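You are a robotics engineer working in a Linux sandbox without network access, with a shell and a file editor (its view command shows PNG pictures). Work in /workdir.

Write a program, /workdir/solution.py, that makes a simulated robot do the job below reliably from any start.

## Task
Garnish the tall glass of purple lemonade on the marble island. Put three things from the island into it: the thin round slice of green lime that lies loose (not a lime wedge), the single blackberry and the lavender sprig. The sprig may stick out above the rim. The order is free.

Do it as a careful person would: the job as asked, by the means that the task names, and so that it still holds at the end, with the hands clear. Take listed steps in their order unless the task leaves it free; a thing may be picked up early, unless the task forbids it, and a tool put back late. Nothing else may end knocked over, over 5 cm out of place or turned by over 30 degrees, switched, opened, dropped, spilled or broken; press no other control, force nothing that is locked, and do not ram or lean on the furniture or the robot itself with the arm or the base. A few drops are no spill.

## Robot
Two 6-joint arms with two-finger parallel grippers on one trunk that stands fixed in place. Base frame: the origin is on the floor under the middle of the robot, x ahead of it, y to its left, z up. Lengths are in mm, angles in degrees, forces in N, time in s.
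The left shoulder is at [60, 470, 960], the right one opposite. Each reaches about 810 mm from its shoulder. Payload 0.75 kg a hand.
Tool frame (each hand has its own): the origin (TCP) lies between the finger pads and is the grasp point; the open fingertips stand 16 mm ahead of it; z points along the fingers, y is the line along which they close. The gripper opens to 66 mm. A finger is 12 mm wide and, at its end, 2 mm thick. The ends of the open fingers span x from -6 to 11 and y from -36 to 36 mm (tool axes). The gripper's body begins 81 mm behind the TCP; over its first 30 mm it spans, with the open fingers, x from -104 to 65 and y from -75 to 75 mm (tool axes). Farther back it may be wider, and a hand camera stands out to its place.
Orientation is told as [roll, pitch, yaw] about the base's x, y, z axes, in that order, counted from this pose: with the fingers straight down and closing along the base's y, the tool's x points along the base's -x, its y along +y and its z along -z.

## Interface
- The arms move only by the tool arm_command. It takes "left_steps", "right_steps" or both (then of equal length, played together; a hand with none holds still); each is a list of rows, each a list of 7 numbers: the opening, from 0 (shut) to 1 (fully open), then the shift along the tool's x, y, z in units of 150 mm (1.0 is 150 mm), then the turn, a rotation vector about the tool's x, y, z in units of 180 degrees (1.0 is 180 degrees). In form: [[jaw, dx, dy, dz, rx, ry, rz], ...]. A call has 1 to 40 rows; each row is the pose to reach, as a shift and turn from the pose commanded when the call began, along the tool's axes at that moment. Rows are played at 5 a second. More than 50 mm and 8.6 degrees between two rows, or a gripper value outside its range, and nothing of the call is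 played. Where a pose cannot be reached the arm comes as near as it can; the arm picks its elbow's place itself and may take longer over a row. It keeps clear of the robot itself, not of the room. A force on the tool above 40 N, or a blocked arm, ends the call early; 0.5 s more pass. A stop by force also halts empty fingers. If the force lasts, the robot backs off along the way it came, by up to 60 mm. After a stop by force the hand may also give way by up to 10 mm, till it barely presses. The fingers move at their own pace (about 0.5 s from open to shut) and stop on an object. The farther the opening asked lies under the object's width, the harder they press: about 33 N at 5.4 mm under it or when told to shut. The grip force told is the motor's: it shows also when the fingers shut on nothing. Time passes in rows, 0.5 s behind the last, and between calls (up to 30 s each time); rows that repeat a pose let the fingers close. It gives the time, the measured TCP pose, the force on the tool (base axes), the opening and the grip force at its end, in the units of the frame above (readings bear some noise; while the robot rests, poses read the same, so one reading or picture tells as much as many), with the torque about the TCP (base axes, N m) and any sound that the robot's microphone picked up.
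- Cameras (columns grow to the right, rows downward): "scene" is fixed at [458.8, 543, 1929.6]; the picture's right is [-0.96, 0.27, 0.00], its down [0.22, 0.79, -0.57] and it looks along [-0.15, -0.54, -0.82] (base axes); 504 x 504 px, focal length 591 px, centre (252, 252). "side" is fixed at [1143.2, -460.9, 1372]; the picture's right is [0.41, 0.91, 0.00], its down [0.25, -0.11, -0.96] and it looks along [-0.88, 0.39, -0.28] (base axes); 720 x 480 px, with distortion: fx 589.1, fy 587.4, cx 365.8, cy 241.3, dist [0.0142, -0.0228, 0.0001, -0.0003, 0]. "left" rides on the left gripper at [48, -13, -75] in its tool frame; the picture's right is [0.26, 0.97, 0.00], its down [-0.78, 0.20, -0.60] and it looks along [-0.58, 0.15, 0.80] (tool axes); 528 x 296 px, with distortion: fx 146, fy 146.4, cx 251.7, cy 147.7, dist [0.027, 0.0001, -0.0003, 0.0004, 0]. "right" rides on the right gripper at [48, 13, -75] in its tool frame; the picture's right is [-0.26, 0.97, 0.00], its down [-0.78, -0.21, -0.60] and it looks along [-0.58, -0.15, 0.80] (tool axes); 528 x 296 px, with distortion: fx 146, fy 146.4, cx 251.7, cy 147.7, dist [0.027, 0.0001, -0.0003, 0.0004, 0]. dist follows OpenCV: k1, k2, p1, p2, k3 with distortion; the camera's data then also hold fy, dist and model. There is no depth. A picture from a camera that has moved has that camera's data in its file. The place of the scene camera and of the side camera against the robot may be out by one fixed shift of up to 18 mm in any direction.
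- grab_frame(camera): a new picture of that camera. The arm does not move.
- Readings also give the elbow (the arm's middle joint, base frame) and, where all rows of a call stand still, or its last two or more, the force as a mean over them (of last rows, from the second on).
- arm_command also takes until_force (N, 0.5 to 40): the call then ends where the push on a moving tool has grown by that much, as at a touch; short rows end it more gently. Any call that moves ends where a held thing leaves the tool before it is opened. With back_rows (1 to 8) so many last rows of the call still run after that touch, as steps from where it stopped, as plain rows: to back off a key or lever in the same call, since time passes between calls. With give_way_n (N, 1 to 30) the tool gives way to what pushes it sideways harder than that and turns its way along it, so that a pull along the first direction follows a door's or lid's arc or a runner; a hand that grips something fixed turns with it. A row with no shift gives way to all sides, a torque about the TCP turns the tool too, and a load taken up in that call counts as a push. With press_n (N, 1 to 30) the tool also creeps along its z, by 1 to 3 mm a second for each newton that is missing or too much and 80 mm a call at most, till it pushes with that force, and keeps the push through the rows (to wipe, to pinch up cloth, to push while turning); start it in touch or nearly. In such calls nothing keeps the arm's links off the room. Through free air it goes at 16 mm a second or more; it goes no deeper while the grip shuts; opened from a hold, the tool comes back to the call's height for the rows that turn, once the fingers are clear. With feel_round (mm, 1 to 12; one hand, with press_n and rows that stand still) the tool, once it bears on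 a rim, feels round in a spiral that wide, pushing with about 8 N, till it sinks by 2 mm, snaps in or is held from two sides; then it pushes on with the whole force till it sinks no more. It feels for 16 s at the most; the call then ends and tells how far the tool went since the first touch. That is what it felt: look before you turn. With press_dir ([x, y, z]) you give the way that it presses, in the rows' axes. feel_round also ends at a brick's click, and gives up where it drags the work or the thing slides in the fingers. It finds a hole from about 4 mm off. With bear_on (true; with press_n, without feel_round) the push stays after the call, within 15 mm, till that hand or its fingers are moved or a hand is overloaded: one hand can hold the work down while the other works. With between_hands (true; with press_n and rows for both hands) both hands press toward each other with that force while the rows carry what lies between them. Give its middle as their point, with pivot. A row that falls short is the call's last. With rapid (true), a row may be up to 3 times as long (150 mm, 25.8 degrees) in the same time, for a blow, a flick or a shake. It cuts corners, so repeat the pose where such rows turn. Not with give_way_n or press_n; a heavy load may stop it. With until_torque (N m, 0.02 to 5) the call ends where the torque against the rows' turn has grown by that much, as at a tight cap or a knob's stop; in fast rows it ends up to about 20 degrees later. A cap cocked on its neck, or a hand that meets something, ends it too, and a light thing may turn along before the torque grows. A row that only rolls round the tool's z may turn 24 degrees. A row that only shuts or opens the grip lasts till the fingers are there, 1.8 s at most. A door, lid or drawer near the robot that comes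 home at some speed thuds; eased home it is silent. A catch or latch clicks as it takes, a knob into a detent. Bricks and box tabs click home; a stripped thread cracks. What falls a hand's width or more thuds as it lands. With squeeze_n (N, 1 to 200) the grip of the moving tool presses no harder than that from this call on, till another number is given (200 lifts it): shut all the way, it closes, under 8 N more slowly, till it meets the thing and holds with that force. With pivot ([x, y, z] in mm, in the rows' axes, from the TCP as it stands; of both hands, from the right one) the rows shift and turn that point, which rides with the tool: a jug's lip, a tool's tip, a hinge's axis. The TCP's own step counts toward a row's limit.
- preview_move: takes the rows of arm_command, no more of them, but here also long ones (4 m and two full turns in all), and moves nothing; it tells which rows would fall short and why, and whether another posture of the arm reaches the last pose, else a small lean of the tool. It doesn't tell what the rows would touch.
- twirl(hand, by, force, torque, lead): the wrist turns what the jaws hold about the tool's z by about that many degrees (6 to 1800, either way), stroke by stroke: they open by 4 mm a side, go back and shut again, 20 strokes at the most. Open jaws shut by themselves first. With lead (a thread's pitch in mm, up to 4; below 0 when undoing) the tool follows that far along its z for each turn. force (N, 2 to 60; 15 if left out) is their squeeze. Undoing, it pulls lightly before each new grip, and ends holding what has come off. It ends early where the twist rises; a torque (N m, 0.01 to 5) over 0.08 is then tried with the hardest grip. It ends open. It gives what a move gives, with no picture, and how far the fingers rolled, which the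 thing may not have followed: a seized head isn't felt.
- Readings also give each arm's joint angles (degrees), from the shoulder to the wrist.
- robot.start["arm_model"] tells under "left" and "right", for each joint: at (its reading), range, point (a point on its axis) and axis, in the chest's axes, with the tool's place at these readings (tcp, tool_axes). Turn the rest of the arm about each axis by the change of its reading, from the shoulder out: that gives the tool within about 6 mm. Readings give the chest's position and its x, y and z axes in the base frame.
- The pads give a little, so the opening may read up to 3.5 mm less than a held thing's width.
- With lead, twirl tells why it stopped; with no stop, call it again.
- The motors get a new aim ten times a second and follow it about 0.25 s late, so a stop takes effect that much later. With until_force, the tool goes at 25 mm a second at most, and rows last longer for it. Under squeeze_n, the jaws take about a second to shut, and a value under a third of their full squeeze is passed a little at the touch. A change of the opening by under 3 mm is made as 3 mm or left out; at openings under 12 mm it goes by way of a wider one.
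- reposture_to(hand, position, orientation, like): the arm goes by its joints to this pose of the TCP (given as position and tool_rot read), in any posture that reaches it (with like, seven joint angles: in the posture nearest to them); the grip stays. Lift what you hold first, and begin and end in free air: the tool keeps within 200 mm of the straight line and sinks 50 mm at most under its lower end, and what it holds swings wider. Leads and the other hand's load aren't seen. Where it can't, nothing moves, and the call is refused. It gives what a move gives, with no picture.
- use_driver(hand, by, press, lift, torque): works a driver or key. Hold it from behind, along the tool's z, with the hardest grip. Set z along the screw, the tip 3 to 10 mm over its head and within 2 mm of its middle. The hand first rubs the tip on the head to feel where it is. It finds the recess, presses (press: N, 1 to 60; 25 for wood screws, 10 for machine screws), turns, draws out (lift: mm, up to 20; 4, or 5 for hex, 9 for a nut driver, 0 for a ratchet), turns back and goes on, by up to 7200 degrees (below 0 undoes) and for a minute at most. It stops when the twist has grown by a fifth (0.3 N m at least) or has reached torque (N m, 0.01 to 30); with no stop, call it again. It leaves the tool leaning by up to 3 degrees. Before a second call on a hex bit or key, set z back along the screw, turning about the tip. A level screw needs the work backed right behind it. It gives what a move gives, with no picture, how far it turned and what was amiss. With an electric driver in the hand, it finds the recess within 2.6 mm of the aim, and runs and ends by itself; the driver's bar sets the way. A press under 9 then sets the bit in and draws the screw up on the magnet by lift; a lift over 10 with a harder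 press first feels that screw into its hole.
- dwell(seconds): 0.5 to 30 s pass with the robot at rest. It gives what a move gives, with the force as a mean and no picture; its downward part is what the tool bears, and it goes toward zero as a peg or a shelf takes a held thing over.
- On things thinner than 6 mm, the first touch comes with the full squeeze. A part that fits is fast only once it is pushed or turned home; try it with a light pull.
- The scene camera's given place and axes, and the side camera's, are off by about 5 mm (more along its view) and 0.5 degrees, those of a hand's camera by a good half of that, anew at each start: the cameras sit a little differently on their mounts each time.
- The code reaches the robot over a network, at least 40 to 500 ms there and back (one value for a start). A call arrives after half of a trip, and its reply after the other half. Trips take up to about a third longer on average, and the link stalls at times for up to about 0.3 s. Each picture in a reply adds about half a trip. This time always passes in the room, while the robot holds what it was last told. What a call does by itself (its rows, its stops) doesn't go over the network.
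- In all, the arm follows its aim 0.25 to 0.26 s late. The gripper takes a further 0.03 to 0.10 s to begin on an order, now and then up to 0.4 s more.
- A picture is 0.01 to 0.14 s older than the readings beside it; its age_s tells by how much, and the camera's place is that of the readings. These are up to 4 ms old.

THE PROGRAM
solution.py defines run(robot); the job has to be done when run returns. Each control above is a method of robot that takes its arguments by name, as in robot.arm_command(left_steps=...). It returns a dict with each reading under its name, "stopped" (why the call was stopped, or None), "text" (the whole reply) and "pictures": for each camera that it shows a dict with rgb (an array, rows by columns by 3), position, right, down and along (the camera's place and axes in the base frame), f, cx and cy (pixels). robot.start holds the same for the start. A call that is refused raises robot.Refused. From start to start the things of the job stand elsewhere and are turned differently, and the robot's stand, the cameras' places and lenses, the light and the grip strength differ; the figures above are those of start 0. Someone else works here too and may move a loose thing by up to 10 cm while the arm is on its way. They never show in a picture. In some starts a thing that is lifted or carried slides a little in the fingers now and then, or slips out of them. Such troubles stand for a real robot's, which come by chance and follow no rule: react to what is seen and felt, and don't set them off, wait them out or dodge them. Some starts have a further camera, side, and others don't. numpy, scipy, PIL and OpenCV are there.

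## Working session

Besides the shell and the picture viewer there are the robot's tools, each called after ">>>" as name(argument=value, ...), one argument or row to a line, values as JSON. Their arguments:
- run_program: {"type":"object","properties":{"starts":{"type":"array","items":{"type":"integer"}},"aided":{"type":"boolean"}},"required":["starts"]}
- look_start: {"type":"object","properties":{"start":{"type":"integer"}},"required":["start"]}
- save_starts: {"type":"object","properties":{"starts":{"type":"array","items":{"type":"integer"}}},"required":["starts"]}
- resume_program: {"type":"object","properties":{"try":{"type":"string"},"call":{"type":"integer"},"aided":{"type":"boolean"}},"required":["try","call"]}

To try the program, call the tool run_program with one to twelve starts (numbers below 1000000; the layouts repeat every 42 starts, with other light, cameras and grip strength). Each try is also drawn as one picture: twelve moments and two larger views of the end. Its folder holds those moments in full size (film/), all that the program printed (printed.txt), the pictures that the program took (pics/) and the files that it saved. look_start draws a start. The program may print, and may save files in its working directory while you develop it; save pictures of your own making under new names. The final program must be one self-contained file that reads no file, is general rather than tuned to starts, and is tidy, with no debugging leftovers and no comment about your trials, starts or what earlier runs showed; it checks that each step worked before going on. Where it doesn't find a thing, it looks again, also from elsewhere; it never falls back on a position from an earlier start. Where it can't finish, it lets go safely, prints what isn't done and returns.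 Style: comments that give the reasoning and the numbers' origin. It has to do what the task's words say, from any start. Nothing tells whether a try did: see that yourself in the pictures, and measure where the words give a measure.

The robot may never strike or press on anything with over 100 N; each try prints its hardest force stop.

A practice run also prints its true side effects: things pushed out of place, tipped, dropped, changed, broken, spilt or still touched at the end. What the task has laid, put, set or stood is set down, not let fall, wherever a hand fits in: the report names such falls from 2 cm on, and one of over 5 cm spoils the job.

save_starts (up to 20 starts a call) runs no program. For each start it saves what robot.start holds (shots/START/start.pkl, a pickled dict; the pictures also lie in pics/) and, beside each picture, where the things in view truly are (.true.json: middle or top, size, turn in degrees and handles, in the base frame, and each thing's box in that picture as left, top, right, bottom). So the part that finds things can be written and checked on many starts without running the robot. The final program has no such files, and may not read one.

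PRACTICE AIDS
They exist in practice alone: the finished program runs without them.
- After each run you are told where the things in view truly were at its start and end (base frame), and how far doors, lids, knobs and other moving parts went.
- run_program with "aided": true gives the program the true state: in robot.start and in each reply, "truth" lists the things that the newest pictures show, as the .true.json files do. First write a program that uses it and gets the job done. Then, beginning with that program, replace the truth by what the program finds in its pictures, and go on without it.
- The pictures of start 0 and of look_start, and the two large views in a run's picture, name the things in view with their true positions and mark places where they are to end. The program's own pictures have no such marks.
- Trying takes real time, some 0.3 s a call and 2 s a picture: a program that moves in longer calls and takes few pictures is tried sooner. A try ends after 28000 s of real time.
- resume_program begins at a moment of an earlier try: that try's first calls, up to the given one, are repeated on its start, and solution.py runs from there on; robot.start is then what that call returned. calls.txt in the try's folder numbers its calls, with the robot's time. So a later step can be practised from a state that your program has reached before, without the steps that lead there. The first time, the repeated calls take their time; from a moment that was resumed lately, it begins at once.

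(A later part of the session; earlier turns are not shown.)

```bash
cd /workdir/src; cat p4.py
```

```text
# ---------------------------------------------------------------------------------------------
# The job
# ---------------------------------------------------------------------------------------------

# Where the left hand surveys from (TCP; heading, pitch, roll); the right hand mirrors it. Between
# them the poses show all of the island's front several times, turn every joint widely, so that its
# offset shows, and keep the hand 20 mm or more above the tallest things there.
SURVEY = [((370, 400, 1170), (10, -10, -40)), ((450, 200, 1230), (10, -10, -40)),
          ((260, 300, 1140), (50, -20, -20)), ((370, 100, 1150), (50, -20, -20)),
          ((260, 100, 1200), (-10, 40, -20)), ((340, 140, 1160), (0, 20, 0)),
          ((450, 260, 1150), (-100, -20, 10)), ((290, 420, 1180), (-110, -20, 30))]
NAMES = {'berry': 'the blackberry', 'lime': 'the lime slice', 'sprig': 'the lavender sprig', 'glass': 'the glass'}
# The opening on the way down leaves 9 mm or more on each side of the thing.
OPENING = {'berry': 44., 'lime': 58., 'sprig': 36.}
# The openings that tell a sound grip: the thing's width, less up to 3.5 mm that the pads give.
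HELD_WIDTH = {'berry': (16, 24), 'lime': (33, 41), 'sprig': (5, 16)}
# How far below the thing's point the fingertips go. For the thin slice that is onto the marble.
GRIP_DEPTH = {'berry': 7., 'lime': 5.5, 'sprig': 8.}
# The fingertips are 11 mm wide, and their middle lies this far along the tool's x.
TIP_MIDDLE = 3.5
# A thing is given up after so many failed steps.
PATIENCE = 10


class Load:
    """A thing in a hand: the pose it was taken at, and where it is in the tool frame."""

    def __init__(self, kind, source, middle, tip=None):
        self.kind, self.source, self.middle, self.tip = kind, source, middle, tip

    @property
    def stem_base(self):
        return self.middle + [np.sign(self.tip[X]) * HEAD / 2, 0, 0]

    @property
    def shape(self):
        if self.tip is None:
            return np.array([[*self.middle, 20 if self.kind == 'lime' else 12]])
        # The leaves stand 15 mm off the stem, and its tip is not known better than that.
        return np.c_[np.linspace(self.middle, self.tip, 7), np.linspace(10, 22, 7)]


def lowest_fingertip(axes, width):
    """The height of the fingertips' lowest corner over the TCP."""
    corners = np.array([(x, y, 16) for x in (-2, 9) for y in (-width / 2 - 1, width / 2 + 1)])
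    return (axes[..., Z, :] @ corners.T).min(-1)


def grip_point(kind, centre, axes, width):
    """The TCP that has the thing's centre midway between the fingertips, at the right depth."""
    floor = centre[Z] - GRIP_DEPTH[kind]
    if centre[Z] > TABLE:
        floor = max(floor, TABLE - .5)
    height = floor - lowest_fingertip(axes, width)
    # Of a slanting fingertip only the lower corner gets well down the side of the thin slice.
    across = TIP_MIDDLE - 5.5 * axes[..., Z, X] * (kind == 'lime')
    along = (centre[Z] - height - across * axes[..., Z, X]) / axes[..., Z, Z]
    return centre - across[..., None] * axes[..., X] - along[..., None] * axes[..., Z]


def strain(q):
    """How awkward postures are, in mm of clearance: near a joint's end, or with a twisted wrist."""
    room = np.minimum(q - LOWEST, HIGHEST - q).min(-1)
    return np.maximum(15 - room, 0) + .02 * np.abs(q[..., 3]) + .01 * np.abs(q[..., 5])


class Job:
    def __init__(self, robot):
        self.world = World(robot)
        self.dice = np.random.default_rng(0)
        self.last_seen, self.tried = {}, []
        self.faulted = set()  #D
        self.worker, self.released, self.failures, self.surveys = None, False, 0, 0

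    # ----- Moving -----

    def travel(self, arm, goal):
        """Go to joint angles by the best of many routes: the straight one, and detours by two
        points that are mostly lifted off it."""
        start, count = arm.q, 100
        if np.abs(goal - start).max() < .5:
            return
        clock = time.time()  #D
        # Where an end lies nearer to something than 20 mm, the route cannot do better.
        needed = min(20, *self.world.clearance(arm, np.array([start, goal]))) - 3
        for spread in (1, 2, 3):
            share = np.abs([0, 1] - .5 * self.dice.random((count, 2)) ** 2)
            p, axes, _ = forward(arm.side, start + share[..., None] * (goal - start))
            detour = self.dice.normal((0, 0, 70), (40, 40, 50), (count, 2, 3)) * self.dice.random((count, 1, 1))
            vias = inverse(arm.side, p + spread * detour, axes)
            vias = np.concatenate([[np.linspace(start, goal, 4)[1:3]], vias[reachable(vias).all(1)]])
            stops = np.concatenate([np.tile(start, (len(vias), 1, 1)), vias, np.tile(goal, (len(vias), 1, 1))], 1)
            paths = np.concatenate([np.linspace(stops[:, k], stops[:, k + 1], 14, axis=1) for k in range(3)], 1)
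            gaps = self.world.clearance(arm, paths)
            p = forward(arm.side, paths)[0]
            steps = norm(np.diff(p, axis=1)) + 2 * np.abs(np.diff(paths, axis=1)).max(-1)
            # A mm of the way counts for more where it runs close to something, and where a thing that
            # slipped would miss the island, whose edge lies 130 mm before the glass.
            risk = (np.maximum(40 - gaps, 0) / 10) ** 2
            if arm.load:
                risk += np.maximum(self.world.island[X] - 90 - p[..., X], 0) / 10
            cost = np.where(gaps.min(1) > needed, (steps * (1 + risk[:, 1:])).sum(1), np.inf)
            if np.isfinite(cost.min()):
                dbg('   route', cost.argmin(), 'gap', gaps[cost.argmin()].min().round(), 'need', round(needed), 'ok', np.isfinite(cost).sum(), 'spread', spread, round(time.time() - clock, 1))  #D
                return arm.swing(*stops[cost.argmin(), 1:])
        raise Setback(f'the {arm.side} arm has no free route')

    def settle(self, arm, p, axes, step):
        """Go straight to a pose, and again while friction leaves the TCP over 2 mm off it. If that
        brings it no nearer, something is in the way, and going on would only press on it."""
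        for _ in range(3):
            before = norm(arm.pose[0] - p)
            if before < 2:
                break
            arm.line(p, axes, step)
            if norm(arm.pose[0] - p) > before - .5:
                break

    # ----- Looking -----

    def face(self, arm, kind, point, earlier=(), distance=140):
        """Point a hand at a place from a free side, unlike the earlier headings; gives the heading.
        The camera then sees the place just over the fingertips."""
        pitches = (0, 10, 20, 30, 40)
        if kind == 'glass':
            # From this flat and this far, the picture holds the glass's foot and a sprig above its rim.
            point, distance, pitches = np.r_[point[:2], 1015], 195, (45, 50, 55)
        heading, pitch = combinations(np.arange(-180, 180, 10), pitches)
        axes = aim(heading, pitch)
        q = inverse(arm.side, point - distance * axes[..., Z], axes)
        heading, axes, q = (a[reachable(q)] for a in (heading, axes, q))
        if not len(q):
            raise NoView(f'the {arm.side} hand cannot look at {NAMES[kind]}')
        gap = self.world.clearance(arm, q, FULL_OPENING)
        # After a failure chance has a say, so that the same misleading view does not come up again.
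        score = np.minimum(gap, 45) - 3 * strain(q) + self.dice.normal(0, min(3 * self.failures, 12), len(q))
        if earlier:
            score += np.abs((heading[:, None] - earlier + 180) % 360 - 180).min(1).clip(0, 65)
        if kind != 'glass':
            camera = point + axes @ [48, 0, -75 - distance]
            score -= 100 * (self.world.glass_gap(np.linspace(point, camera, 15)).min(0) < 15)
        k = np.where(gap > 15, score, -np.inf).argmax()
        if gap[k] <= 15:
            raise NoView(f'the {arm.side} hand has no room to look at {NAMES[kind]}')
        self.travel(arm, q[k])
        if arm.jaw < 1:
            arm.grip(FULL_OPENING)
        return heading[k]

    def free_arm(self, point):
        """The empty hand that is nearest to a place."""
        return min((a for a in self.world.arms if not a.load), key=lambda a: norm(point - SHOULDER[a.side]))

    def spot(self, arm, track):
        """Take a picture; gives its sighting of the track, if that is a good one. If it shows the
        thing well at another place instead, the thing has been moved, and the track is dropped."""
        view = self.world.look(arm)
        good = [s for s in self.world.sightings if s.view is view and s.kind == track.kind and s.quality > .45]
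        for sighting in good:
            if sighting in track.sightings:
                return sighting
        if any(s.quality > .7 and s.miss(track.point) < 130 for s in good):
            self.world.drop(track)
        return None

    def inspect(self, track, arm=None):
        """Whether the thing is really there. Glare may hide it, so up to three sides are tried.
        The sprig has to show from two, as it takes two to tell how its head lies."""
        arm, headings, wanted = arm or self.free_arm(track.point), [], 1 + (track.kind == 'sprig')
        while track.there and len(headings) < 3:
            try:
                headings.append(self.face(arm, track.kind, track.point, headings))
            except NoView:
                break
            wanted -= self.spot(arm, track) is not None
            if not wanted:
                return True
        self.world.drop(track)
        return False

    def survey(self, first=False):
        for arm in self.world.arms:
            if arm.load:
                continue
            for position, angles in SURVEY:
                q = inverse('left', np.array(position, float), aim(*angles))
                if first:
                    arm.swing(q)
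                    self.world.collect(self.world.picture(arm))
                elif self.world.clearance(arm, q) > 10:
                    self.travel(arm, q)
                    self.world.look(arm)
            if first:
                arm.swing(PARKED)
            else:
                self.travel(arm, PARKED)
        if first:
            self.world.calibrate()

    def search(self, kind):
        """Look for a thing where it was last known to be, and failing that all over the island."""
        if kind in self.last_seen:
            point, headings = self.last_seen[kind], []
            arm = self.free_arm(point)
            for _ in range(3):
                headings.append(self.face(arm, kind, point, headings, distance=200))
                self.world.look(arm)
                if self.world.best(kind):
                    return
        # The survey's poses are always the same, so more than two would show nothing new.
        self.surveys += 1
        if self.surveys <= 2:
            for arm in self.world.arms:
                if not arm.load:
                    self.travel(arm, PARKED)
            self.survey()

    def locate(self, kind, arm=None):
        """The track of a thing that has just been seen from close by."""
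        for _ in range(5):
            if self.world.best(kind) is None:
                self.search(kind)
            track = self.world.best(kind)
            if track is None:
                break
            if track.weight > 1:
                self.last_seen[kind] = track.point
            if self.inspect(track, arm):
                self.last_seen[kind] = track.point
                return track
        raise Setback(f'{NAMES[kind]} is not to be seen')

    def lie_of_sprig(self, track):
        """The direction from the flower head toward the stem, and the stem's tip from the head."""
        nearest = sorted(track.sightings, key=lambda s: norm(s.view.place - track.point) / s.quality)[:5]
        # The head lies in one plane of sight for each view; where these leave it open, it lies level.
        planes = np.array([s.quality * s.view.axes @ s.plane for s in nearest] + [.15 * UP])
        axis = np.linalg.svd(planes)[2][-1]
        witnesses = [(s.view, green_lines(s.view), np.zeros(3), np.eye(3)) for s in nearest]
        # The near half of the stem decides the side: farther out, other green things come into play.
        ways = [(way, *trace_stem(witnesses, track.point + way * HEAD / 2, way)) for way in (axis, -axis)]
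        way, tip, support, _ = max(ways, key=lambda w: w[2].mean())
        dbg('   lie', track.point, way * 100, tip, [((w[2] * 100).round().tolist(), (w[3] * 100).round().tolist()) for w in ways])  #D
        if support.mean() < .1:
            self.world.drop(track)
            raise Setback('the flower head has no stem')
        return way, tip - track.point

    # ----- Picking up -----

    def choose_grip(self, kind, centre, view, toward_stem=None):
        """The arm and the tool axes that leave the most room round the hand, all the way down."""
        if toward_stem is None:
            heading, pitch = combinations(np.arange(-180, 180, 10), np.arange(-30, 46, 7.5))
            axes, awkward = aim(heading, pitch), .15 * np.abs(pitch - 7.5)
        else:
            # The fingers close across the head, with the stem to either side of the tool. A roll about
            # the head lifts one finger off the marble, so it is the last resort.
            side, off, pitch, roll = combinations((0, 180), (-10, 0, 10), (-20, -10, 0, 10, 20), np.arange(-28, 29, 7))
            slope = np.degrees(np.arcsin(toward_stem[Z])) * np.where(side, -1, 1)
            axes = aim(bearing(toward_stem) + side + off, pitch + slope, roll)
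            awkward = .3 * np.abs(off) + .2 * np.abs(pitch) + .4 * np.abs(roll)
        # On the way down the camera has to see the thing, some 130 mm ahead of it and 45 mm across.
        awkward = awkward + 15 * ramp(view.glare(axes @ [-45, 0, 130]), 0, .3)
        # Where a grip has failed, one that is turned by 45 degrees is better.
        for earlier in self.tried:
            cosine = (np.einsum('nij,ij->n', axes, earlier) - 1) / 2
            awkward = awkward + 12 * ramp(cosine, np.cos(np.radians(45)), 1)
        approach = grip_point(kind, centre, axes, OPENING[kind]) - np.array([0, 30, 60])[:, None, None] * axes[..., Z]
        options = []
        for arm in self.world.arms:
            q = inverse(arm.side, approach, axes)
            usable = np.nonzero(reachable(q).all(0) & (np.ptp(q, axis=0).max(-1) < 45))[0]
            if not len(usable):
                continue
            q = q[:, usable]
            room = self.world.clearance(arm, q, OPENING[kind], kind).min(0)
            firm = self.world.clearance(arm, q, OPENING[kind], kind, crockery=False).min(0)
            # With the glass over 620 mm from the shoulder the hand has to lie ever flatter to reach it.
            stretch = max(norm((self.world.glass - SHOULDER[arm.side])[:2]) - 620, 0)
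            score = np.minimum(room, 25) - awkward[usable] - strain(q).max(0) - (stretch / 25) ** 2
            options += [(s, arm, axes[k], r) for s, k, r in zip(score, usable, firm) if r > 4]
< truncated lines 285-342 >
..., axes = self.choose_grip(kind, centre + offset, track.sightings[-1].view, toward_stem)
        self.worker, width = arm, OPENING[kind]
        self.travel(world.other(arm), PARKED)
        arm.grip(width)
        self.travel(arm, inverse(arm.side, grip_point(kind, centre + offset, axes, width) - 60 * axes[:, Z], axes))
        # The last picture is taken from so near that what is left of the arm's errors does not matter.
        seen = False
        for back in (22, 8):
            sighting = self.spot(arm, track)
            if not track.there:
                raise Setback(f'{NAMES[kind]} has been moved')
            if sighting:
                centre, seen = sighting.at_height(track.point[Z]), True
            self.show(arm, kind, f'seen {centre} track {track.point}')  #D
            if seen or back > 10:
                arm.line(grip_point(kind, centre + offset, axes, width) - back * axes[:, Z], axes, 10)
        if not seen:
            raise Setback(f'{NAMES[kind]} does not show between the fingers')
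        self.settle(arm, grip_point(kind, centre + offset, axes, width), axes, 3)
        if kind == 'sprig':
            # With the hand rolled, the upper finger only gets low enough once the two are closer.
            arm.grip(20)
            self.settle(arm, grip_point(kind, centre + offset, axes, 20), axes, 3)
        self.show(arm, kind, 'down')  #D
        world.forget(kind)
        self.close(arm, kind)
        self.show(arm, kind, 'shut')  #D
        p, axes = arm.pose
        middle = (centre - p) @ axes * [1, 0, 1]
        arm.load = Load(kind, (p, axes), middle, None if to_tip is None else middle + to_tip @ axes)

    # ----- Putting into the glass -----

    def check_grip(self, arm):
        if not arm.holds:
            raise Setback(f'{NAMES[arm.load.kind]} has slipped out')

    def withdraw(self, arm):
        """Back off along the fingers from the marble, or straight up out of the glass."""
        p, axes = arm.pose
        if p[Z] < TABLE + 50:
            arm.line(p - 60 * axes[:, Z], step=8)
        elif self.world.glass_gap(p) < 45 and p[Z] < RIM + 25 and axes[Z, Z] < -.4:
            arm.line(p + (RIM + 45 - p[Z]) * UP, step=8)

    def check_glass(self, watcher, track):
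        if not self.spot(watcher, track):
            raise Setback('the glass does not show where it stood')

    def release_pose(self, arm):
        """The pose that has the thing over the lemonade's middle, with the fingertips just inside the
        rim, and the opening that lets it go. The hand is as upright as the arm's reach allows."""
        width = arm.width + 8
        off, pitch, depth = combinations(np.arange(-30, 31, 10), np.arange(10, 76, 5), (10, 7, 4, 1, -2, -5))
        axes = aim(bearing(self.world.glass - SHOULDER[arm.side]) + off, pitch)
        # It is the fingers that are centred, as they come nearer to the wall than the thing does.
        p = self.world.glass - axes @ [TIP_MIDDLE, 0, 12]
        p[:, Z] = RIM - depth - lowest_fingertip(axes, width)
        q = inverse(arm.side, np.array([p, p + 45 * UP]), axes)
        usable = np.nonzero(reachable(q).all(0))[0]
        if not len(usable):
            raise Setback('the glass is out of reach')
        room = self.world.clearance(arm, q[0, usable], width, loaded=False)
        score = 3 * np.minimum(room, 6) + (depth - .1 * pitch)[usable] - strain(q[:, usable]).max(0)
        k = np.where(room > 3, score, -np.inf).argmax()
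        dbg('   release pitch', pitch[usable[k]], 'off', off[usable[k]], 'depth', depth[usable[k]], 'room', room[k].round(1))  #D
        if room[k] <= 3:
            raise Setback('the fingers have no room in the glass')
        return p[usable[k]], axes[usable[k]], width

    def lower_fruit(self, arm, watcher, glass):
        p, axes, _ = self.release_pose(arm)
        self.travel(arm, inverse(arm.side, p + 45 * UP, axes))
        self.check_glass(watcher, glass)
        p, axes, width = self.release_pose(arm)
        self.settle(arm, p + 20 * UP, axes, 8)
        self.check_grip(arm)
        self.check_glass(watcher, glass)
        arm.line(p, axes, 4)
        self.show(arm, arm.load.kind, 'release')  #D
        self.let_go(arm, width)
        self.withdraw(arm)

    def let_go(self, arm, width):
        self.check_grip(arm)
        arm.grip(width)
        arm.wait()
        arm.load, self.released = None, True

    def insertion(self, arm):
        """The tool axes that stand the stem upright over the glass, the TCP at which its tip is level
        with the rim, the way down, and how deep to go. At 112 mm the tip is just over the fruit at the
        bottom. The stem leans, or stops short of that, only where reach or room ask for it."""
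        load, glass = arm.load, self.world.glass
        off, lean, depth = combinations(np.arange(-50, 51, 5), np.arange(-12, 17, 4), (112, 100, 88))
        radial = bearing(glass - SHOULDER[arm.side])
        down = aim(radial, lean)[..., Z]
        axes = frame(down, turn(Z, radial + off)[..., X]) @ frame(load.tip - load.stem_base, UP).T
        # A leaning stem enters on the near side, so that its tip stays off the far wall.
        p = np.r_[glass[:2], RIM] - 35 * down * [1, 1, 0] - axes @ load.tip
        q = inverse(arm.side, p + np.linspace(-50, depth, 4)[..., None] * down, axes)
        usable = np.nonzero(reachable(q).all(0) & (np.abs(np.diff(q, axis=0)).max((0, 2)) < 45))[0]
        if not len(usable):
            raise Setback('the sprig cannot be stood over the glass')
        q = q[:, usable]
        room = self.world.clearance(arm, q, OPENING['sprig'], loaded=False).min(0)
        score = np.minimum(room, 20) + (depth - np.abs(lean))[usable] / 2 - strain(q).max(0) - norm(q[0] - arm.q) / 20
        k = np.where(room > 8, score, -np.inf).argmax()
        dbg('   insertion lean', lean[usable[k]], 'off', off[usable[k]], 'depth', depth[usable[k]], 'room', room[k].round(1), q[0, k], q[-1, k])  #D
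        if room[k] <= 8:
            raise Setback('the hand has no room beside the glass')
        return (each[usable[k]] for each in (p, axes, down, depth))

    def measure_sprig(self, arm, watcher, glass):
        """Find the stem's tip in the hand: the head rolls and slides in so light a grip, and the
        hand's own camera sees only the top of the stem. The watcher looks from two sides. Each time
        the sprig is moved 40 mm across its picture, so that what is greener than before is sprig."""
        witnesses, headings = [], []
        home = arm.pose[0] + 20 * unit(SHOULDER[arm.side] - arm.pose[0]) * [1, 1, 0]
        for _ in range(2):
            headings.append(self.face(watcher, 'glass', glass.point, headings))
            first, (p, axes) = self.world.look(watcher), arm.pose
            across = turn(Z, headings[-1])[:, Y]
            arm.line(p + np.copysign(40, (home - p) @ across) * across, step=14)
            second = self.world.picture(watcher)
            witnesses += [(first, new_green(first, second), p, axes), (second, new_green(second, first), *arm.pose)]
        self.check_grip(arm)
        for view, *_ in witnesses:
            view.correct()
        load = arm.load
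        tip, _, support = trace_stem(witnesses, load.stem_base, load.tip - load.stem_base)
        dbg('   tip', load.tip, '->', tip, (support * 100).round(), headings)  #D
        # What one side shows is enough to hold the sprig better for the next look.
        if support.max() > .25:
            load.tip = tip
        if min(support[:2].max(), support[2:].max()) < .25:
            raise Setback('the stem does not show from both sides')

    def lower_sprig(self, arm, watcher, glass):
        p, axes, down, _ = self.insertion(arm)
        self.travel(arm, inverse(arm.side, p - 50 * down, axes))
        self.measure_sprig(arm, watcher, glass)
        self.show(arm, 'sprig', 'measured')  #D
        p, axes, down, depth = self.insertion(arm)
        self.travel(arm, inverse(arm.side, p - 50 * down, axes))
        self.settle(arm, p - 15 * down, axes, 10)
        self.check_glass(watcher, glass)
        self.show(arm, 'sprig', 'entry')  #D
        for stage in (30, depth):
            arm.line(p + stage * down, axes, 6)
            self.show(arm, 'sprig', f'in {stage}')  #D
            self.world.picture(watcher)  #D
        self.let_go(arm, OPENING['sprig'])
        arm.line(arm.pose[0] - 90 * axes[:, Z], step=10)
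        self.world.sprig_in_glass = True

    def deliver(self, arm):
        watcher = self.world.other(arm)
        self.withdraw(arm)
        self.check_grip(arm)
        self.show(arm, arm.load.kind, 'lifted')  #D
        if 'drop' in FAULT and arm.load.kind not in self.faulted:  #D
            self.faulted.add(arm.load.kind); arm.line(arm.pose[0] + [10, 0, 40]); arm.grip(arm.width + 12); dbg('DROPPED')  #D
        glass = self.locate('glass', watcher)
        (self.lower_sprig if arm.load.kind == 'sprig' else self.lower_fruit)(arm, watcher, glass)

    # ----- Checking -----

    def shows_in_glass(self, view, kind):
        """Whether the slice floats on the lemonade, or the flower head stands over the rim (the sprig
        is 55 mm longer than the glass is deep). Either covers over 100 pixels when in full view."""
        _, purple, blue, green, _ = tints(view.colour())
        if kind == 'lime':
            colour, radius, heights = green > .1, 30, (SURFACE - 15, SURFACE + 5)
        else:
            colour, radius, heights = (blue > .1) & (blue > purple), 60, (RIM + 15, RIM + 70)
        ring = np.r_[self.world.glass[:2], 0] + radius * turn(Z, np.arange(0, 360, 30))[..., X]
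        region = np.zeros_like(view.free)
        outline = view.pixels(np.concatenate([ring + z * UP for z in heights]))
        cv2.fillConvexPoly(region, cv2.convexHull(outline.astype(np.int32)), 1)
        dbg('   shows', kind, (colour & (region * view.free > 0)).sum())  #D
        return (colour & (region * view.free > 0)).sum() >= 20

    def is_in_glass(self, kind):
        """Look at the glass and round it from both sides. The berry sinks out of sight in the dark
        lemonade, so it counts as in if it was let go over the mouth and does not lie on the marble."""
        shows = kind == 'berry'
        for arm in (self.world.other(self.worker), self.worker):
            self.face(arm, 'glass', self.world.glass)
            shows |= self.shows_in_glass(self.world.look(arm), kind)
        while (stray := self.world.best(kind)) is not None:
            if self.inspect(stray):
                return False
        return shows

    def recover(self):
        """After a failed step: see whether the hand still holds its thing, and get it clear."""
        arm = self.worker
        if arm is None:
            return
        if arm.load:
            # So light a grip is near the reading's noise, so it gets three chances to show.
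            for _ in range(3):
                arm.wait()
                if arm.holds:
                    return
            # It has fallen, either into the glass or onto the marble under the hand.
            p = arm.pose[0]
            self.released = norm((p - self.world.glass)[:2]) < 45
            self.last_seen[arm.load.kind] = np.r_[p[:2], TABLE + 10]
            arm.load = None
        if arm.pose[0][Z] < TABLE + 50:
            arm.grip(max(arm.width + 10, 30))
        self.withdraw(arm)

    def put_back(self, arm):
        p, axes = arm.load.source
        self.withdraw(arm)
        self.travel(arm, inverse(arm.side, p - 60 * axes[:, Z], axes))
        arm.line(p + 2 * UP, axes, 5)
        arm.grip(OPENING[arm.load.kind])
        arm.load = None
        self.withdraw(arm)

    def garnish(self, kind):
        """Put one thing into the glass; gives whether that worked."""
        self.worker, self.released, self.failures, self.surveys, self.tried = None, False, 0, 0, []
        troubled, fruitless = False, 0
        while self.failures < PATIENCE:
            try:
                if troubled:
                    self.recover()
                    troubled = False
                    # If a thing will not go in with one grip, it may with another.
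                    fruitless = fruitless + 1 if self.worker and self.worker.load else 0
                    if fruitless > 2:
                        self.put_back(self.worker)
                        fruitless = 0
                if self.released:
                    if self.is_in_glass(kind):
                        return True
                    self.released = self.world.sprig_in_glass = False
                    raise Setback(f'{NAMES[kind]} is not in the glass')
                if self.worker is None or not self.worker.load:
                    self.pick(kind)
                self.deliver(self.worker)
            except (Setback, self.world.robot.Refused) as trouble:
                print(f'Trying again: {trouble}.')
                dbg('SETBACK', trouble)  #D
                troubled = True
                self.failures += 1
        return False

    def show(self, arm, kind, tag):  #D
        T = truth(arm.reply)  #D
        if NAME[kind] in T:  #D
            p, axes = arm.pose; t = T[NAME[kind]]; c = np.array(t['centre'], float); g = np.array(T[NAME['glass']]['centre'])  #D
            dbg('  >', kind, tag, 'tcp', p, 'true', c, t.get('yaw'), t.get('tilt'), 'in hand', (c - p) @ axes, 'to glass', (c - g)[:2], 'glass err', (self.world.glass - g)[:2])  #D


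def attempt(step, *arguments, robot):
    """Run a step that the job can do without; a failure is only reported."""
    try:
        step(*arguments)
    except (Setback, robot.Refused) as trouble:
        print(f'Could not {step.__name__.replace("_", " ")}: {trouble}.')


def run(robot):
    try: run_(robot)  #D
    finally: pickle.dump(LOG, open('log.pkl', 'wb'))  #D
def run_(robot):  #D
    job, missing = Job(robot), []
    LOG.append(dict(r=robot.start))  #D
    attempt(job.survey, True, robot=robot)
    dbg('CAL', job.world.rms, [a.errors for a in job.world.arms], [(t.kind, round(t.weight, 1), t.point) for t in job.world.tracks])  #D
    dbg('TRUE', [(k, truth(robot.start)[n]['centre']) for k, n in NAME.items() if n in truth(robot.start)])  #D
    # The berry goes first, so that it cannot come to lie on the slice, and the sprig last, as it
    # stands in the way of the fingers.
    for kind in ('berry', 'lime', 'sprig'):
        dbg('=====', kind)  #D
        if not job.garnish(kind):
            missing.append(NAMES[kind])
            attempt(job.recover, robot=robot)
            if job.worker and job.worker.load:
                attempt(job.put_back, job.worker, robot=robot)
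    for arm in job.world.arms:
        attempt(job.travel, arm, PARKED, robot=robot)
    dbg('END', [(k, t['centre'], t.get('tilt')) for k, t in truth(arm.reply).items() if k in NAME.values()], [a.errors for a in job.world.arms], arm.reply['t'])  #D
    print('Not in the glass: ' + ', '.join(missing) + '.' if missing else 'All three things are in the glass.')
```

```bash
cd /workdir/src; sed -n 283,345p p4.py
```

```text
            score = np.minimum(room, 25) - awkward[usable] - strain(q).max(0) - (stretch / 25) ** 2
            options += [(s, arm, axes[k], r) for s, k, r in zip(score, usable, firm) if r > 4]
        if not options:
            raise Setback(f'no hand has room to grip {NAMES[kind]}')
        score, arm, axes, room = max(options, key=lambda option: option[0])
        dbg('   grip', arm.side, 'score', round(score, 1), 'room', round(room, 1), 'z', axes[:, Z] * 100, 'x', axes[:, X] * 100)  #D
        self.tried.append(axes)
        return arm, axes

    def close_by_steps(self, arm):
        """Grip the berry, 21 to 24 mm wide as it happens to lie. It is too soft for the jolt with which
        a squeeze set by force touches, so it is held by the opening: 1 mm under its width gives 1 N.

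        The jaws press on with 6 N for each mm that the opening asked lies under what they meet, and
        they go by 3 mm at least. So each round opens by 5 mm and asks twice for 2.2 mm less, which is
        made as 3 mm: that ends 1 mm narrower, without ever asking for less than before.
        """
        arm.grip(29)
        for _ in range(8):
            for _ in range(2):
                arm.grip(arm.width - 2.2)
            if arm.force > 1.5:
                break
            arm.grip(arm.width + 5)

    def close_by_force(self, arm, widest):
        """Grip with 4 N, well under the 7 N that dent soft food. Fingertips that bear on the marble
        stall at so light a squeeze, so the arm eases up while they stay too wide."""
        height, last = arm.pose[0][Z], np.inf
        for _ in range(16):
            arm.grip(0, squeeze=4)
            if last - arm.width < .4:
                if arm.width < widest or arm.pose[0][Z] > height + 3:
                    break
                arm.nudge(2.5 * UP)
            last = arm.width

    def close(self, arm, kind):
        least, most = HELD_WIDTH[kind]
        arm.relax()
        if kind == 'berry':
            self.close_by_steps(arm)
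        else:
            self.close_by_force(arm, most)
        if not (arm.holds and least < arm.width < most):
            raise Setback(f'the fingers have not got hold of {NAMES[kind]}')

    def pick(self, kind):
        world = self.world
        track = self.locate(kind)
        if 'move' in FAULT and kind not in self.faulted:  #D
            self.faulted.add(kind); self.pick(kind); arm = self.worker; p, axes = arm.load.source  #D
            arm.load.source = (p + dict(berry=(60, 60, 0), lime=(20, -70, 0), sprig=(40, 50, 0))[kind], axes)  #D
            self.put_back(arm); self.travel(arm, PARKED); self.tried = []; track.there = True; dbg('MOVED')  #D
            if 'early' in FAULT: track = self.locate(kind)  #D
        toward_stem, to_tip = self.lie_of_sprig(track) if kind == 'sprig' else (None, None)
        # The flower head is thickest toward its base.
        offset = 6 * toward_stem if kind == 'sprig' else 0
        centre = track.point
        arm, axes = self.choose_grip(kind, centre + offset, track.sightings[-1].view, toward_stem)
        self.worker, width = arm, OPENING[kind]
        self.travel(world.other(arm), PARKED)
        arm.grip(width)
```

```bash
cd /workdir/src; cat p1.py
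```

```text
"""Garnish the tall glass of lemonade with the blackberry, the lime slice and the lavender sprig.

Both hand cameras first survey the island. The arms' readings are off by degrees, so the things'
places and the arms' errors are fitted together to all that the cameras saw. Then one hand works
while the other watches the glass. Each thing is seen anew from close by before it is gripped,
and the glass before anything is lowered into it. A step that fails is repeated after a new look.

Lengths are in mm and angles in degrees, in the base frame unless a comment says otherwise.
"""
import cv2
import numpy as np
from scipy import ndimage
from scipy.optimize import least_squares
from scipy.spatial.transform import Rotation
import pickle, time  #D
LOG = []  #D
FAULT = ''  #D
def dbg(*a):  #D
    with open('dbg.txt', 'a') as f: print(*a, file=f)  #D
def truth(r): return {t['name']: t for t in r.get('truth', [])}  #D
NAME = {'berry': 'blackberry', 'lime': 'lime slice', 'sprig': 'lavender sprig', 'glass': 'tall cocktail glass'}  #D
np.set_printoptions(precision=1, suppress=True, linewidth=220)  #D


class Setback(Exception):
    """A step did not work, so the job has to look again and repeat it."""


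class NoView(Setback):
    """There is no pose from which a hand could look at a place."""


# ---------------------------------------------------------------------------------------------
# The arms
# ---------------------------------------------------------------------------------------------

# Links and joint ranges as in robot.start["arm_model"], without its third joint, which never
# moves. The right arm mirrors the left one, so the same angles give mirrored poses.
X, Y, Z = 0, 1, 2
UP = np.array([0., 0., 1.])
DOWN = np.diag([-1., 1., -1.])
SHOULDER = {'left': np.array([60., 470., 960.]), 'right': np.array([60., -470., 960.])}
SPIN = {'left': -1., 'right': 1.}
UPPER_ARM, FOREARM, HAND, KINK = 305.9, 300., 199.7, 11.31
FULL_OPENING = 66.
# Poses are planned 8 degrees inside the joints' ranges. The wrist stays bent by 18 degrees or
# more: a straight wrist would have to spin to follow even a small turn of the tool.
LOWEST = np.array([-167, -96, 20, -167, 18, -167])
HIGHEST = np.array([167, 62, 170, 167, 118, 167])
# Drawn back over the robot's own deck, with the fingers well above everything on the island.
PARKED = np.array([0., -35., 100., 0., 100., 0.])


def turn(axis, degrees):
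    """Rotation matrices about one of the three axes."""
    a = np.radians(degrees)
    i, j = (axis + 1) % 3, (axis + 2) % 3
    m = np.zeros(np.shape(a) + (3, 3))
    m[..., axis, axis] = 1
    m[..., i, i] = m[..., j, j] = np.cos(a)
    m[..., j, i], m[..., i, j] = np.sin(a), -np.sin(a)
    return m


def flip(m):
    return np.swapaxes(m, -1, -2)


def norm(v):
    return np.linalg.norm(v, axis=-1)


def unit(v):
    return v / norm(v)[..., None]


def bearing(v):
    return np.degrees(np.arctan2(v[..., Y], v[..., X]))


def combinations(*choices):
    """Every combination of the choices, as one flat array for each of them."""
    return [a.ravel().astype(float) for a in np.meshgrid(*choices)]


def frame(first, second):
    """Axes with x along the first direction and y toward the second."""
    x, second = np.broadcast_arrays(unit(first), second)
    z = unit(np.cross(x, second))
    return np.stack([x, np.cross(z, x), z], -1)


def aim(heading, pitch=0., roll=0.):
    """Tool axes with the fingers swung from straight down toward a heading, and then sideways."""
    return turn(Z, heading) @ turn(Y, -np.asarray(pitch, float)) @ turn(X, roll) @ DOWN


def forward(side, q):
    """The TCP, the tool's axes and the elbow for joint angles (any number of them at once)."""
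    q = np.moveaxis(np.asarray(q, float), -1, 0)
    s = SPIN[side]
    waist = turn(Z, s * q[0])
    elbow = SHOULDER[side] + UPPER_ARM * (waist @ turn(Y, q[1] + KINK))[..., Z]
    fore = waist @ turn(Y, q[1] + q[2])
    axes = fore @ turn(Z, s * q[3]) @ turn(Y, q[4]) @ turn(Z, s * q[5])
    return elbow + FOREARM * fore[..., Z] + HAND * axes[..., Z], axes, elbow


def inverse(side, p, axes):
    """Joint angles with the elbow up and the wrist bent forward; nan where out of reach."""
    s = SPIN[side]
    wrist = p - HAND * axes[..., Z] - SHOULDER[side]
    far = norm(wrist)
    far = np.where((far > 50) & (far < UPPER_ARM + FOREARM - 1), far, np.nan)
    lean = np.degrees(np.arccos(wrist[..., Z] / far))
    spread = UPPER_ARM ** 2 - FOREARM ** 2
    upper = lean - np.degrees(np.arccos((far ** 2 + spread) / (2 * UPPER_ARM * far)))
    fore = lean + np.degrees(np.arccos((far ** 2 - spread) / (2 * FOREARM * far)))
    m = flip(turn(Z, bearing(wrist)) @ turn(Y, fore)) @ axes
    return np.stack([s * bearing(wrist), upper - KINK, fore - upper + KINK, s * bearing(m[..., Z]),
                     np.degrees(np.arccos(np.clip(m[..., Z, Z], -1, 1))),
                     s * np.degrees(np.arctan2(m[..., Z, Y], -m[..., Z, X]))], -1)


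def reachable(q):
    return ((q > LOWEST) & (q < HIGHEST)).all(-1)


class Arm:
    """One arm, moved in true poses: its reading errors and its friction are made up for here."""

    def __init__(self, robot, side):
        self.robot, self.side = robot, side
        # Six joint offsets, the camera's shift on the hand and its tilt; World.adjust fits them.
        self.errors = np.zeros(12)
        # Where each joint comes to rest beyond its command, after falling and after rising angles.
        # Gravity makes it most at the shoulder and the elbow. Each move refines these values.
        self.lag = np.array([[.2, 1.5, .6, .2, .2, .2], [-.2, 0., -.3, -.2, -.2, -.2]])
        self.rising = np.ones(6, int)
        self.jaw, self.told, self.load = 1., None, None
        self.take(robot.start)

    def take(self, reply):
        self.joints = list(reply[self.side + '_joint angles'])
        self.read = np.delete(self.joints, 2)
        self.width, self.force = reply[self.side + '_grip_width'], reply[self.side + '_grasp_force']
        self.reply = reply  #D

    @property
    def q(self):
        return self.read + self.errors[:6]

    @property
    def pose(self):
        return forward(self.side, self.q)[:2]

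    @property
    def holds(self):
        """Empty fingers read 0.3 N at most, unless they are shut on each other."""
        return self.force > .5 and self.width > 1.5

    def cameras(self, views, errors=None):
        """The true places and axes of this hand's camera when it took the views."""
        errors = self.errors if errors is None else errors
        p, axes, _ = forward(self.side, np.array([view.read for view in views]) + errors[:6])
        shifts = np.array([view.mount_place for view in views]) + errors[6:9]
        tilt = Rotation.from_rotvec(errors[9:], degrees=True).as_matrix()
        return p + (axes @ shifts[..., None])[..., 0], axes @ np.array([view.mount_axes for view in views]) @ tilt

    def commanded(self):
        """The pose that rows count from. No reading tells it, so where it is not known it is set."""
        if self.told is None:
            p, axes, _ = forward(self.side, self.read - self.lag[self.rising, range(6)])
            rotation = Rotation.from_matrix(axes @ DOWN).as_euler('xyz', degrees=True)
            self.take(self.robot.reposture_to(hand=self.side, position=p.tolist(),
                                              orientation=rotation.tolist(), like=self.joints))
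            self.told = p, axes
        return self.told

    def send(self, poses, **options):
        p0, axes0 = self.commanded()
        rows = [np.zeros(6)]
        for p, axes in poses:
            row = np.r_[axes0.T @ (p - p0), Rotation.from_matrix(axes0.T @ axes).as_rotvec(degrees=True)]
            # A row may go 50 mm and 8.6 degrees; a longer one is split.
            step = row - rows[-1]
            rows += list(np.linspace(rows[-1], row, 2 + int(max(norm(step[:3]) / 48, norm(step[3:]) / 8.2)))[1:])
        steps = [[self.jaw, *(row[:3] / 150).tolist(), *(row[3:] / 180).tolist()] for row in rows[1:]]
        reply = self.robot.arm_command(**{self.side + '_steps': steps}, **options)
        self.told = None
        self.take(reply)
        if reply['stopped']:
            dbg('STOP', reply['stopped'], self.pose[0], self.width, self.force, reply[self.side + '_ft_force'], reply['t'])  #D
            if 'pose is now the measured one' in reply['stopped']:
                axes = Rotation.from_euler('xyz', reply[self.side + '_tool_rot'], degrees=True).as_matrix() @ DOWN
                self.told = np.array(reply[self.side + '_position']), axes
            raise Setback(f"the {self.side} arm stopped ({reply['stopped']})")
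        self.told = poses[-1]

    def follow(self, path):
        """Go through true joint angles, commanding each joint farther by what it will lag."""
        if not np.isfinite(path).all():
            raise Setback(f'the {self.side} arm cannot reach that far')
        self.commanded()
        last, poses, run = self.q, [], np.zeros(6)
        for q in path:
            step = q - last
            rising = np.where(np.abs(step) > .02, step > 0, self.rising)
            run = np.where(rising == self.rising, run, 0) + np.abs(step)
            self.rising, last = rising, q
            poses.append(forward(self.side, q - self.errors[:6] - self.lag[rising, range(6)])[:2])
        poses.append(poses[-1])
        # So few rows turn the tool by less than the half turn that a call can express.
        for k in range(0, len(poses), 28):
            self.send(poses[k:k + 28])
        # Only a joint that has run some way in one direction shows its lag.
        j = np.nonzero(run > .6)[0]
        self.lag[self.rising[j], j] += .6 * np.clip((self.q - last)[j], -1, 1)
        dbg('  ', self.side, 'to', forward(self.side, last)[0], 'err', self.pose[0] - forward(self.side, last)[0], 'q', self.q.round(), 'w', self.width, self.force, 'F', self.reply[self.side + '_ft_force'], 't', self.reply['t'])  #D
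        if norm(self.pose[0] - forward(self.side, last)[0]) > 25:
            raise Setback(f'the {self.side} arm did not get where it was sent')

    def line(self, p, axes=None, step=20.):
        """Move the TCP straight, by so many mm (and 4 degrees at most) a row."""
        p0, axes0 = self.pose
        spin = np.zeros(3) if axes is None else Rotation.from_matrix(axes0.T @ axes).as_rotvec()
        n = int(np.ceil(max(norm(p - p0) / step, np.degrees(norm(spin)) / 4, 1)))
        t = np.arange(1, n + 1)[:, None] / n
        self.follow(inverse(self.side, p0 + t * (p - p0), axes0 @ Rotation.from_rotvec(t * spin).as_matrix()))

    def swing(self, *goals):
        """Move straight in joint angles from goal to goal, at an easy 22 mm or 5 degrees a row."""
        path = [self.q]
        for goal in goals:
            start = path[-1]
            p, axes, _ = forward(self.side, np.linspace(start, goal, 31))
            turns = np.degrees(Rotation.from_matrix(flip(axes[:-1]) @ axes[1:]).magnitude())
            n = max(30 * norm(np.diff(p, axis=0)).max() / 22, 30 * turns.max() / 5, np.abs(goal - start).max() / 7, 1)
            path += list(np.linspace(start, goal, int(np.ceil(n)) + 1)[1:])
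        self.follow(np.array(path[1:]))

    def grip(self, width, squeeze=200):
        """Set the opening. A thing that rebounds from the pads stops the call, so it is given again."""
        self.jaw = float(np.clip(width / FULL_OPENING, 0, 1))
        try:
            self.send([self.commanded()] * 3, squeeze_n=squeeze)
        except Setback:
            self.send([self.commanded()] * 3)
        dbg('   grip', round(width, 1), '->', self.width, self.force, self.pose[0])  #D

    def wait(self):
        """Hold still for a second, for new readings."""
        self.take(self.robot.dwell(seconds=1))

    def relax(self):
        """Command the middle of the joints' friction, where the tool neither moves nor presses."""
        self.send([forward(self.side, self.read - self.lag.mean(0))[:2]] * 2)

    def nudge(self, shift):
        """Shift the command alone; within the joints' friction that changes only how the tool bears."""
        p, axes = self.commanded()
        self.send([(p + shift, axes)] * 2)
```

```bash
cd /workdir; awk '/===== berry/,/===== lime/' runs/032_start21/dbg.txt | cut -c1-260 | head -120
```

```text
===== berry
   route 36 gap 63.0 need 17 ok 88 spread 1 0.4
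   left to [ 399.8  134.9 1062.6] err [ 0.  -0.5 -3.2] q [45. 17. 68. -1. 86.  5.] w 66.1 0.1 F [-12.9, 13.4, -6.4] t 90.7
   pic 17 left [('berry', 0.76, [417.0, 121.0]), ('glass', 0.99, [493.0, 29.0])]
   grip left score 21.4 room 25.2 z [ 38.3 -32.1 -86.6] x [-66.3  55.7 -50. ]
   route 0 gap 95.0 need 17 ok 93 spread 1 0.2
   right to [ 260.7 -470.  1174. ] err [-0.6 -1.4  0.6] q [ -1. -35. 100.   0. 100.  -0.] w 66.1 0.1 F [-7.0, 2.2, -8.6] t 93.4
   grip 44.0 -> 43.9 0.1 [ 400.1  132.2 1060. ]
   route 7 gap 41.0 need 17 ok 97 spread 1 0.3
   left to [393.2 140.3 988.2] err [ 0.7 -0.7 -7. ] q [ 46.   6. 103.  -4.  43.   8.] w 43.9 0.2 F [11.5, -9.7, 2.1] t 97.7
   pic 18 left [('berry', 0.67, [417.0, 121.0])]
  > berry seen [417.9 119.8 924.8] track [418.2 119.4 924.8] tcp [393.9 139.5 981.3] true [420. 118. 927.] 119.0 0 in hand [-3.4  0.3 63.9] to glass [-76.  90.] glass err [-2.1  0.1]
   left to [407.5 128.5 955.2] err [1.7 0.4 0.9] q [ 45.  10. 103.  -5.  37.   8.] w 43.9 0.1 F [-7.8, 7.7, 0.2] t 100.2
   pic 19 left [('berry', 0.64, [418.0, 120.0])]
  > berry seen [418.4 119.6 924.8] track [418.1 119.4 924.8] tcp [409.2 128.9 956.1] true [420. 118. 927.] 119.0 0 in hand [ 1.5 -1.4 32.8] to glass [-76.  90.] glass err [-2.1  0.1]
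   left to [413.4 123.8 943.1] err [ 1.1  0.6 -0.7] q [ 45.  12. 102.  -5.  36.   8.] w 43.9 0.0 F [-9.1, 8.8, -0.6] t 102.5
   left to [416.5 121.2 936.2] err [-0.2 -0.3 -0.1] q [ 46.  14. 102.  -5.  35.   9.] w 43.9 0.1 F [-10.0, 10.9, 0.6] t 104.0
  > berry down tcp [416.3 120.9 936.1] true [420. 118. 927.] 119.0 0 in hand [ 0.4  0.1 10.2] to glass [-76.  90.] glass err [-2.1  0.1]
   grip 29 -> 29.0 0.0 [416.  120.7 936. ]
   grip 26.8 -> 25.9 0.1 [416.  120.7 936. ]
   grip 23.7 -> 23.0 0.1 [416.  120.7 936. ]
   grip 28.0 -> 28.1 0.1 [416.  120.7 936. ]
   grip 25.9 -> 25.0 0.0 [415.6 121.  935.4]
   grip 22.8 -> 22.0 0.1 [415.6 121.  935.4]
   grip 27.0 -> 27.0 0.1 [416.2 121.6 935.4]
   grip 24.8 -> 23.9 0.0 [416.2 121.6 935.4]
   grip 21.7 -> 21.1 0.9 [416.6 121.2 936.1]
   grip 26.1 -> 26.1 0.1 [416.6 121.2 936.1]
   grip 23.9 -> 23.0 0.0 [416.7 121.3 936.1]
   grip 20.8 -> 20.3 1.5 [416.7 121.3 936.1]
   grip 25.3 -> 25.4 0.0 [416.9 121.1 936.3]
   grip 23.2 -> 22.3 0.1 [416.6 121.5 935.6]
   grip 20.1 -> 19.6 1.1 [416.9 121.1 936.3]
   grip 24.6 -> 24.7 0.1 [416.7 121.6 935.6]
   grip 22.5 -> 21.8 0.0 [416.9 121.7 935.7]
STOP stopped in row 3 (left hand): the held thing left the tool; the commanded pose is now the measured one [416.2 121.6 935.4] 19.4 2.1 [0.4, 0.1, -1.0] 131.7
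   grip 19.6 -> 19.4 2.3 [416.2 121.6 935.4]
  > berry shut tcp [416.2 121.6 935.4] true [420. 119. 927.] 119.0 0 in hand [0.2 0.4 9.6] to glass [-76.  91.] glass err [-2.1  0.1]
   left to [393.3 140.6 987.5] err [-0.1  0.1  4.9] q [ 46.   4. 103.  -4.  42.   8.] w 19.4 2.1 F [10.8, -9.9, 0.0] t 135.8
  > berry lifted tcp [393.2 140.8 992.4] true [396. 137. 983.] 118.0 1 in hand [ 0.8 -1.1 10.4] to glass [-100.  109.] glass err [-2.1  0.1]
   left to [ 403.2  140.8 1032.4] err [1.  0.  2.7] q [45.  4. 96. -3. 50.  6.] w 19.4 2.2 F [-1.0, -0.2, -9.3] t 137.4
   grip 31.4 -> 31.3 0.0 [ 404.2  140.8 1038.7]
DROPPED
   route 96 gap 101.0 need 17 ok 99 spread 1 0.2
   right to [ 405.2  -77.5 1152.9] err [ 1.8 -0.3 -4.9] q [48.  5. 78.  2. 53. -3.] w 66.1 0.0 F [-9.7, -11.4, -7.5] t 145.1
   pic 20 right [('lime', 0.38, [497.0, 117.0]), ('glass', 0.92, [495.0, 27.0])]
   release pitch 40.0 off 0.0 depth 4.0 room 6.2
   route 51 gap 39.0 need 17 ok 40 spread 1 0.2
   left to [ 490.9   31.6 1132. ] err [-1.6  1.1 10.8] q [46. 29. 41. -0. 69.  0.] w 31.3 0.1 F [-17.7, 18.2, -12.4] t 149.2
   pic 21 right [('lime', 0.37, [499.0, 118.0]), ('glass', 0.94, [496.0, 28.0])]
   release pitch 40.0 off 0.0 depth 4.0 room 6.2
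   left to [ 491.3   31.6 1107. ] err [ 0.6 -3.4 -2.3] q [46. 28. 50.  0. 62. -0.] w 31.3 0.0 F [19.6, -20.5, 10.7] t 151.9
   left to [ 491.3   31.6 1107. ] err [ 1.3  0.7 -0.4] q [45. 28. 50. -0. 62.  0.] w 31.3 0.1 F [18.2, -18.2, 7.9] t 153.2
SETBACK the blackberry has slipped out
   route 0 gap 46.0 need 17 ok 77 spread 1 0.2
   right to [ 425.9  -91.5 1152.9] err [ 3.2 -4.4 -1.5] q [ 40.   6.  76.  16.  56. -23.] w 66.1 0.0 F [-13.7, -9.7, -10.1] t 160.5
   pic 22 right [('berry', 0.89, [380.0, 128.0]), ('glass', 1.0, [497.0, 28.0])]
   shows berry 0
   route 25 gap 23.0 need 17 ok 81 spread 1 0.2
   left to [ 426.   147.2 1152.9] err [-1.2  1.9  5.1] q [ 34.  -1.  84.  22.  56. -31.] w 31.3 0.1 F [11.6, -10.1, 8.6] t 164.0
   grip 66.0 -> 66.1 0.0 [ 425.3  150.  1158.7]
   pic 23 left [('sprig', 0.33, [487.0, -101.0]), ('glass', 1.0, [494.0, 31.0])]
   shows berry 0
   route 0 gap 113.0 need 17 ok 100 spread 1 0.2
   left to [ 334.9  181.2 1046.7] err [0.5 0.5 3.1] q [ 45. -11. 110.   3.  51.  -6.] w 66.1 0.1 F [11.0, -10.0, 2.3] t 169.4
   pic 24 left [('berry', 0.75, [375.0, 133.0]), ('lime', 0.78, [505.0, 115.0]), ('glass', 0.64, [492.0, 31.0])]
SETBACK the blackberry is not in the glass
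   route 0 gap 93.0 need 17 ok 98 spread 1 0.3
   left to [ 352.9  127.  1062.3] err [-1.8  1.9  3.4] q [54. 14. 71. -9. 90. 63.] w 66.1 0.0 F [-9.5, 15.0, -9.3] t 174.5
   pic 25 left [('berry', 0.76, [375.0, 130.0]), ('berry', 0.37, [478.0, -106.0]), ('lime', 0.65, [507.0, 117.0])]
   grip left score 24.5 room 33.0 z [  2.3 -12.9 -99.1] x [-17.2  97.6 -13.1]
   route 83 gap 102.0 need 17 ok 93 spread 1 0.3
   right to [ 260.7 -470.  1174. ] err [-2.2 -1.2  1. ] q [ -0. -36. 100.  -0. 100.   0.] w 66.1 0.1 F [8.2, 1.1, 9.5] t 180.9
   grip 44.0 -> 43.9 0.1 [ 350.9  127.8 1065.9]
   route 72 gap 40.0 need 17 ok 93 spread 1 0.2
   left to [375.4 136.3 993.8] err [-0.2  0.   2.4] q [ 45.  16.  82.   4.  76. -36.] w 43.9 0.0 F [1.7, -2.7, 6.8] t 187.8
   pic 26 left [('berry', 0.71, [377.0, 131.0])]
  > berry seen [377.2 130.7 924.2] track [376.8 130.6 924.2] tcp [375.2 136.3 996.3] true [378. 130. 924.] 102.0 106 in hand [ 3.   1.5 72.5] to glass [-118.  102.] glass err [-1.7  0.4]
   left to [377.1 131.3 956. ] err [ 1.1 -0.2  0.8] q [ 45.  18.  85.   5.  70. -37.] w 43.9 0.2 F [2.6, -1.0, 5.8] t 190.5
   pic 27 left [('berry', 0.68, [377.0, 131.0])]
  > berry seen [377.1 130.5 924.2] track [376.8 130.6 924.2] tcp [378.2 131.1 956.8] true [378. 130. 924.] 102.0 106 in hand [ 3.4 -0.3 32.6] to glass [-118.  102.] glass err [-1.7  0.4]
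   left to [377.3 129.3 942.1] err [1.1 0.3 1. ] q [ 45.  19.  87.   4.  68. -36.] w 43.9 0.1 F [2.4, -1.2, 5.5] t 192.6
   left to [377.4 128.3 934.2] err [-0.3  0.3 -0.5] q [ 45.  20.  88.   5.  67. -37.] w 43.9 0.1 F [2.8, -1.9, 5.8] t 194.4
  > berry down tcp [377.1 128.6 933.7] true [378. 130. 924.] 102.0 106 in hand [2.5 1.1 9.4] to glass [-118.  102.] glass err [-1.7  0.4]
   grip 29 -> 29.0 0.1 [377.1 128.6 933.7]
   grip 26.8 -> 26.1 0.8 [377.1 128.6 933.7]
STOP stopped in row 3 (left hand): the held thing left the tool; the commanded pose is now the measured one [377.1 128.6 933.7] 24.1 0.1 [-1.2, 1.8, 0.3] 200.4
   grip 23.9 -> 24.1 0.1 [377.1 128.6 933.7]
   grip 29.1 -> 29.2 0.0 [377.1 128.6 933.7]
   grip 27.0 -> 26.1 0.1 [377.4 128.3 933.7]
   grip 23.9 -> 23.0 0.0 [377.4 128.3 933.7]
   grip 28.0 -> 28.1 0.1 [377.4 128.3 933.7]
   grip 25.9 -> 25.0 0.0 [377.4 128.3 933.7]
   grip 22.8 -> 22.1 0.1 [377.4 128.3 933.7]
   grip 27.1 -> 27.2 0.1 [377.4 128.3 933.7]
   grip 25.0 -> 24.1 0.1 [377.4 128.3 933.7]
   grip 21.9 -> 21.2 0.3 [377.4 128.3 933.7]
   grip 26.2 -> 26.3 0.0 [377.4 128.3 933.7]
   grip 24.1 -> 23.2 0.1 [376.9 128.3 933.7]
   grip 21.0 -> 20.3 0.9 [377.  128.2 934.2]
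   grip 25.3 -> 25.4 0.1 [377.2 128.  934.2]
   grip 23.2 -> 22.3 0.0 [377.2 128.  934.2]
   grip 20.1 -> 20.0 1.0 [377.2 128.  934.2]
   grip 25.0 -> 24.8 0.1 [377.2 128.  934.2]
   grip 22.6 -> 22.0 0.1 [377.2 128.  934.2]
   grip 19.8 -> 19.6 2.8 [377.2 128.  934.2]
  > berry shut tcp [377.2 128.  934.2] true [376. 129. 924.] 101.0 106 in hand [ 2.6 -1.  10. ] to glass [-120.  101.] glass err [-1.7  0.4]
   left to [376.1 135.8 993.7] err [-0.6  1.  -4.7] q [ 45.  17.  82.   5.  76. -36.] w 19.6 2.5 F [-1.2, 0.2, -9.2] t 231.4
  > berry lifted tcp [375.4 136.8 989. ] true [374. 138. 979.] 101.0 106 in hand [ 2.7 -1.1  9.8] to glass [-122.  110.] glass err [-1.7  0.4]
   route 39 gap 41.0 need 17 ok 60 spread 1 0.2
   right to [ 522.  -129.  1126.8] err [ 2.9 -2.2 -6.1] q [ 20.  39.  36.  53.  91. -71.] w 66.1 0.0 F [-25.4, -9.6, -9.8] t 237.4
   pic 28 right []
   route 27 gap 63.0 need 17 ok 61 spread 1 0.2
   right to [ 379.9  -67.7 1140.3] err [  3.8   2.6 -14.5] q [ 56.   3.  87. -17.  45.  23.] w 66.1 0.0 F [11.8, 14.7, 6.5] t 243.3
   pic 29 right [('lime', 0.71, [503.0, 117.0]), ('glass', 0.48, [502.0, 35.0]), ('glass', 0.35, [493.0, 28.0])]
   release pitch 40.0 off 0.0 depth 7.0 room 6.8
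   route 18 gap 24.0 need 17 ok 12 spread 1 0.2
   left to [ 490.5   32.  1129. ] err [ 1.2 -0.5 -6.3] q [45. 30. 43. -0. 67.  0.] w 19.6 2.3 F [22.0, -21.8, 11.8] t 248.4
   pic 30 right [('lime', 0.71, [503.0, 117.0]), ('glass', 0.55, [496.0, 30.0]), ('glass', 0.42, [493.0, 28.0])]
   release pitch 40.0 off 0.0 depth 7.0 room 6.8
```

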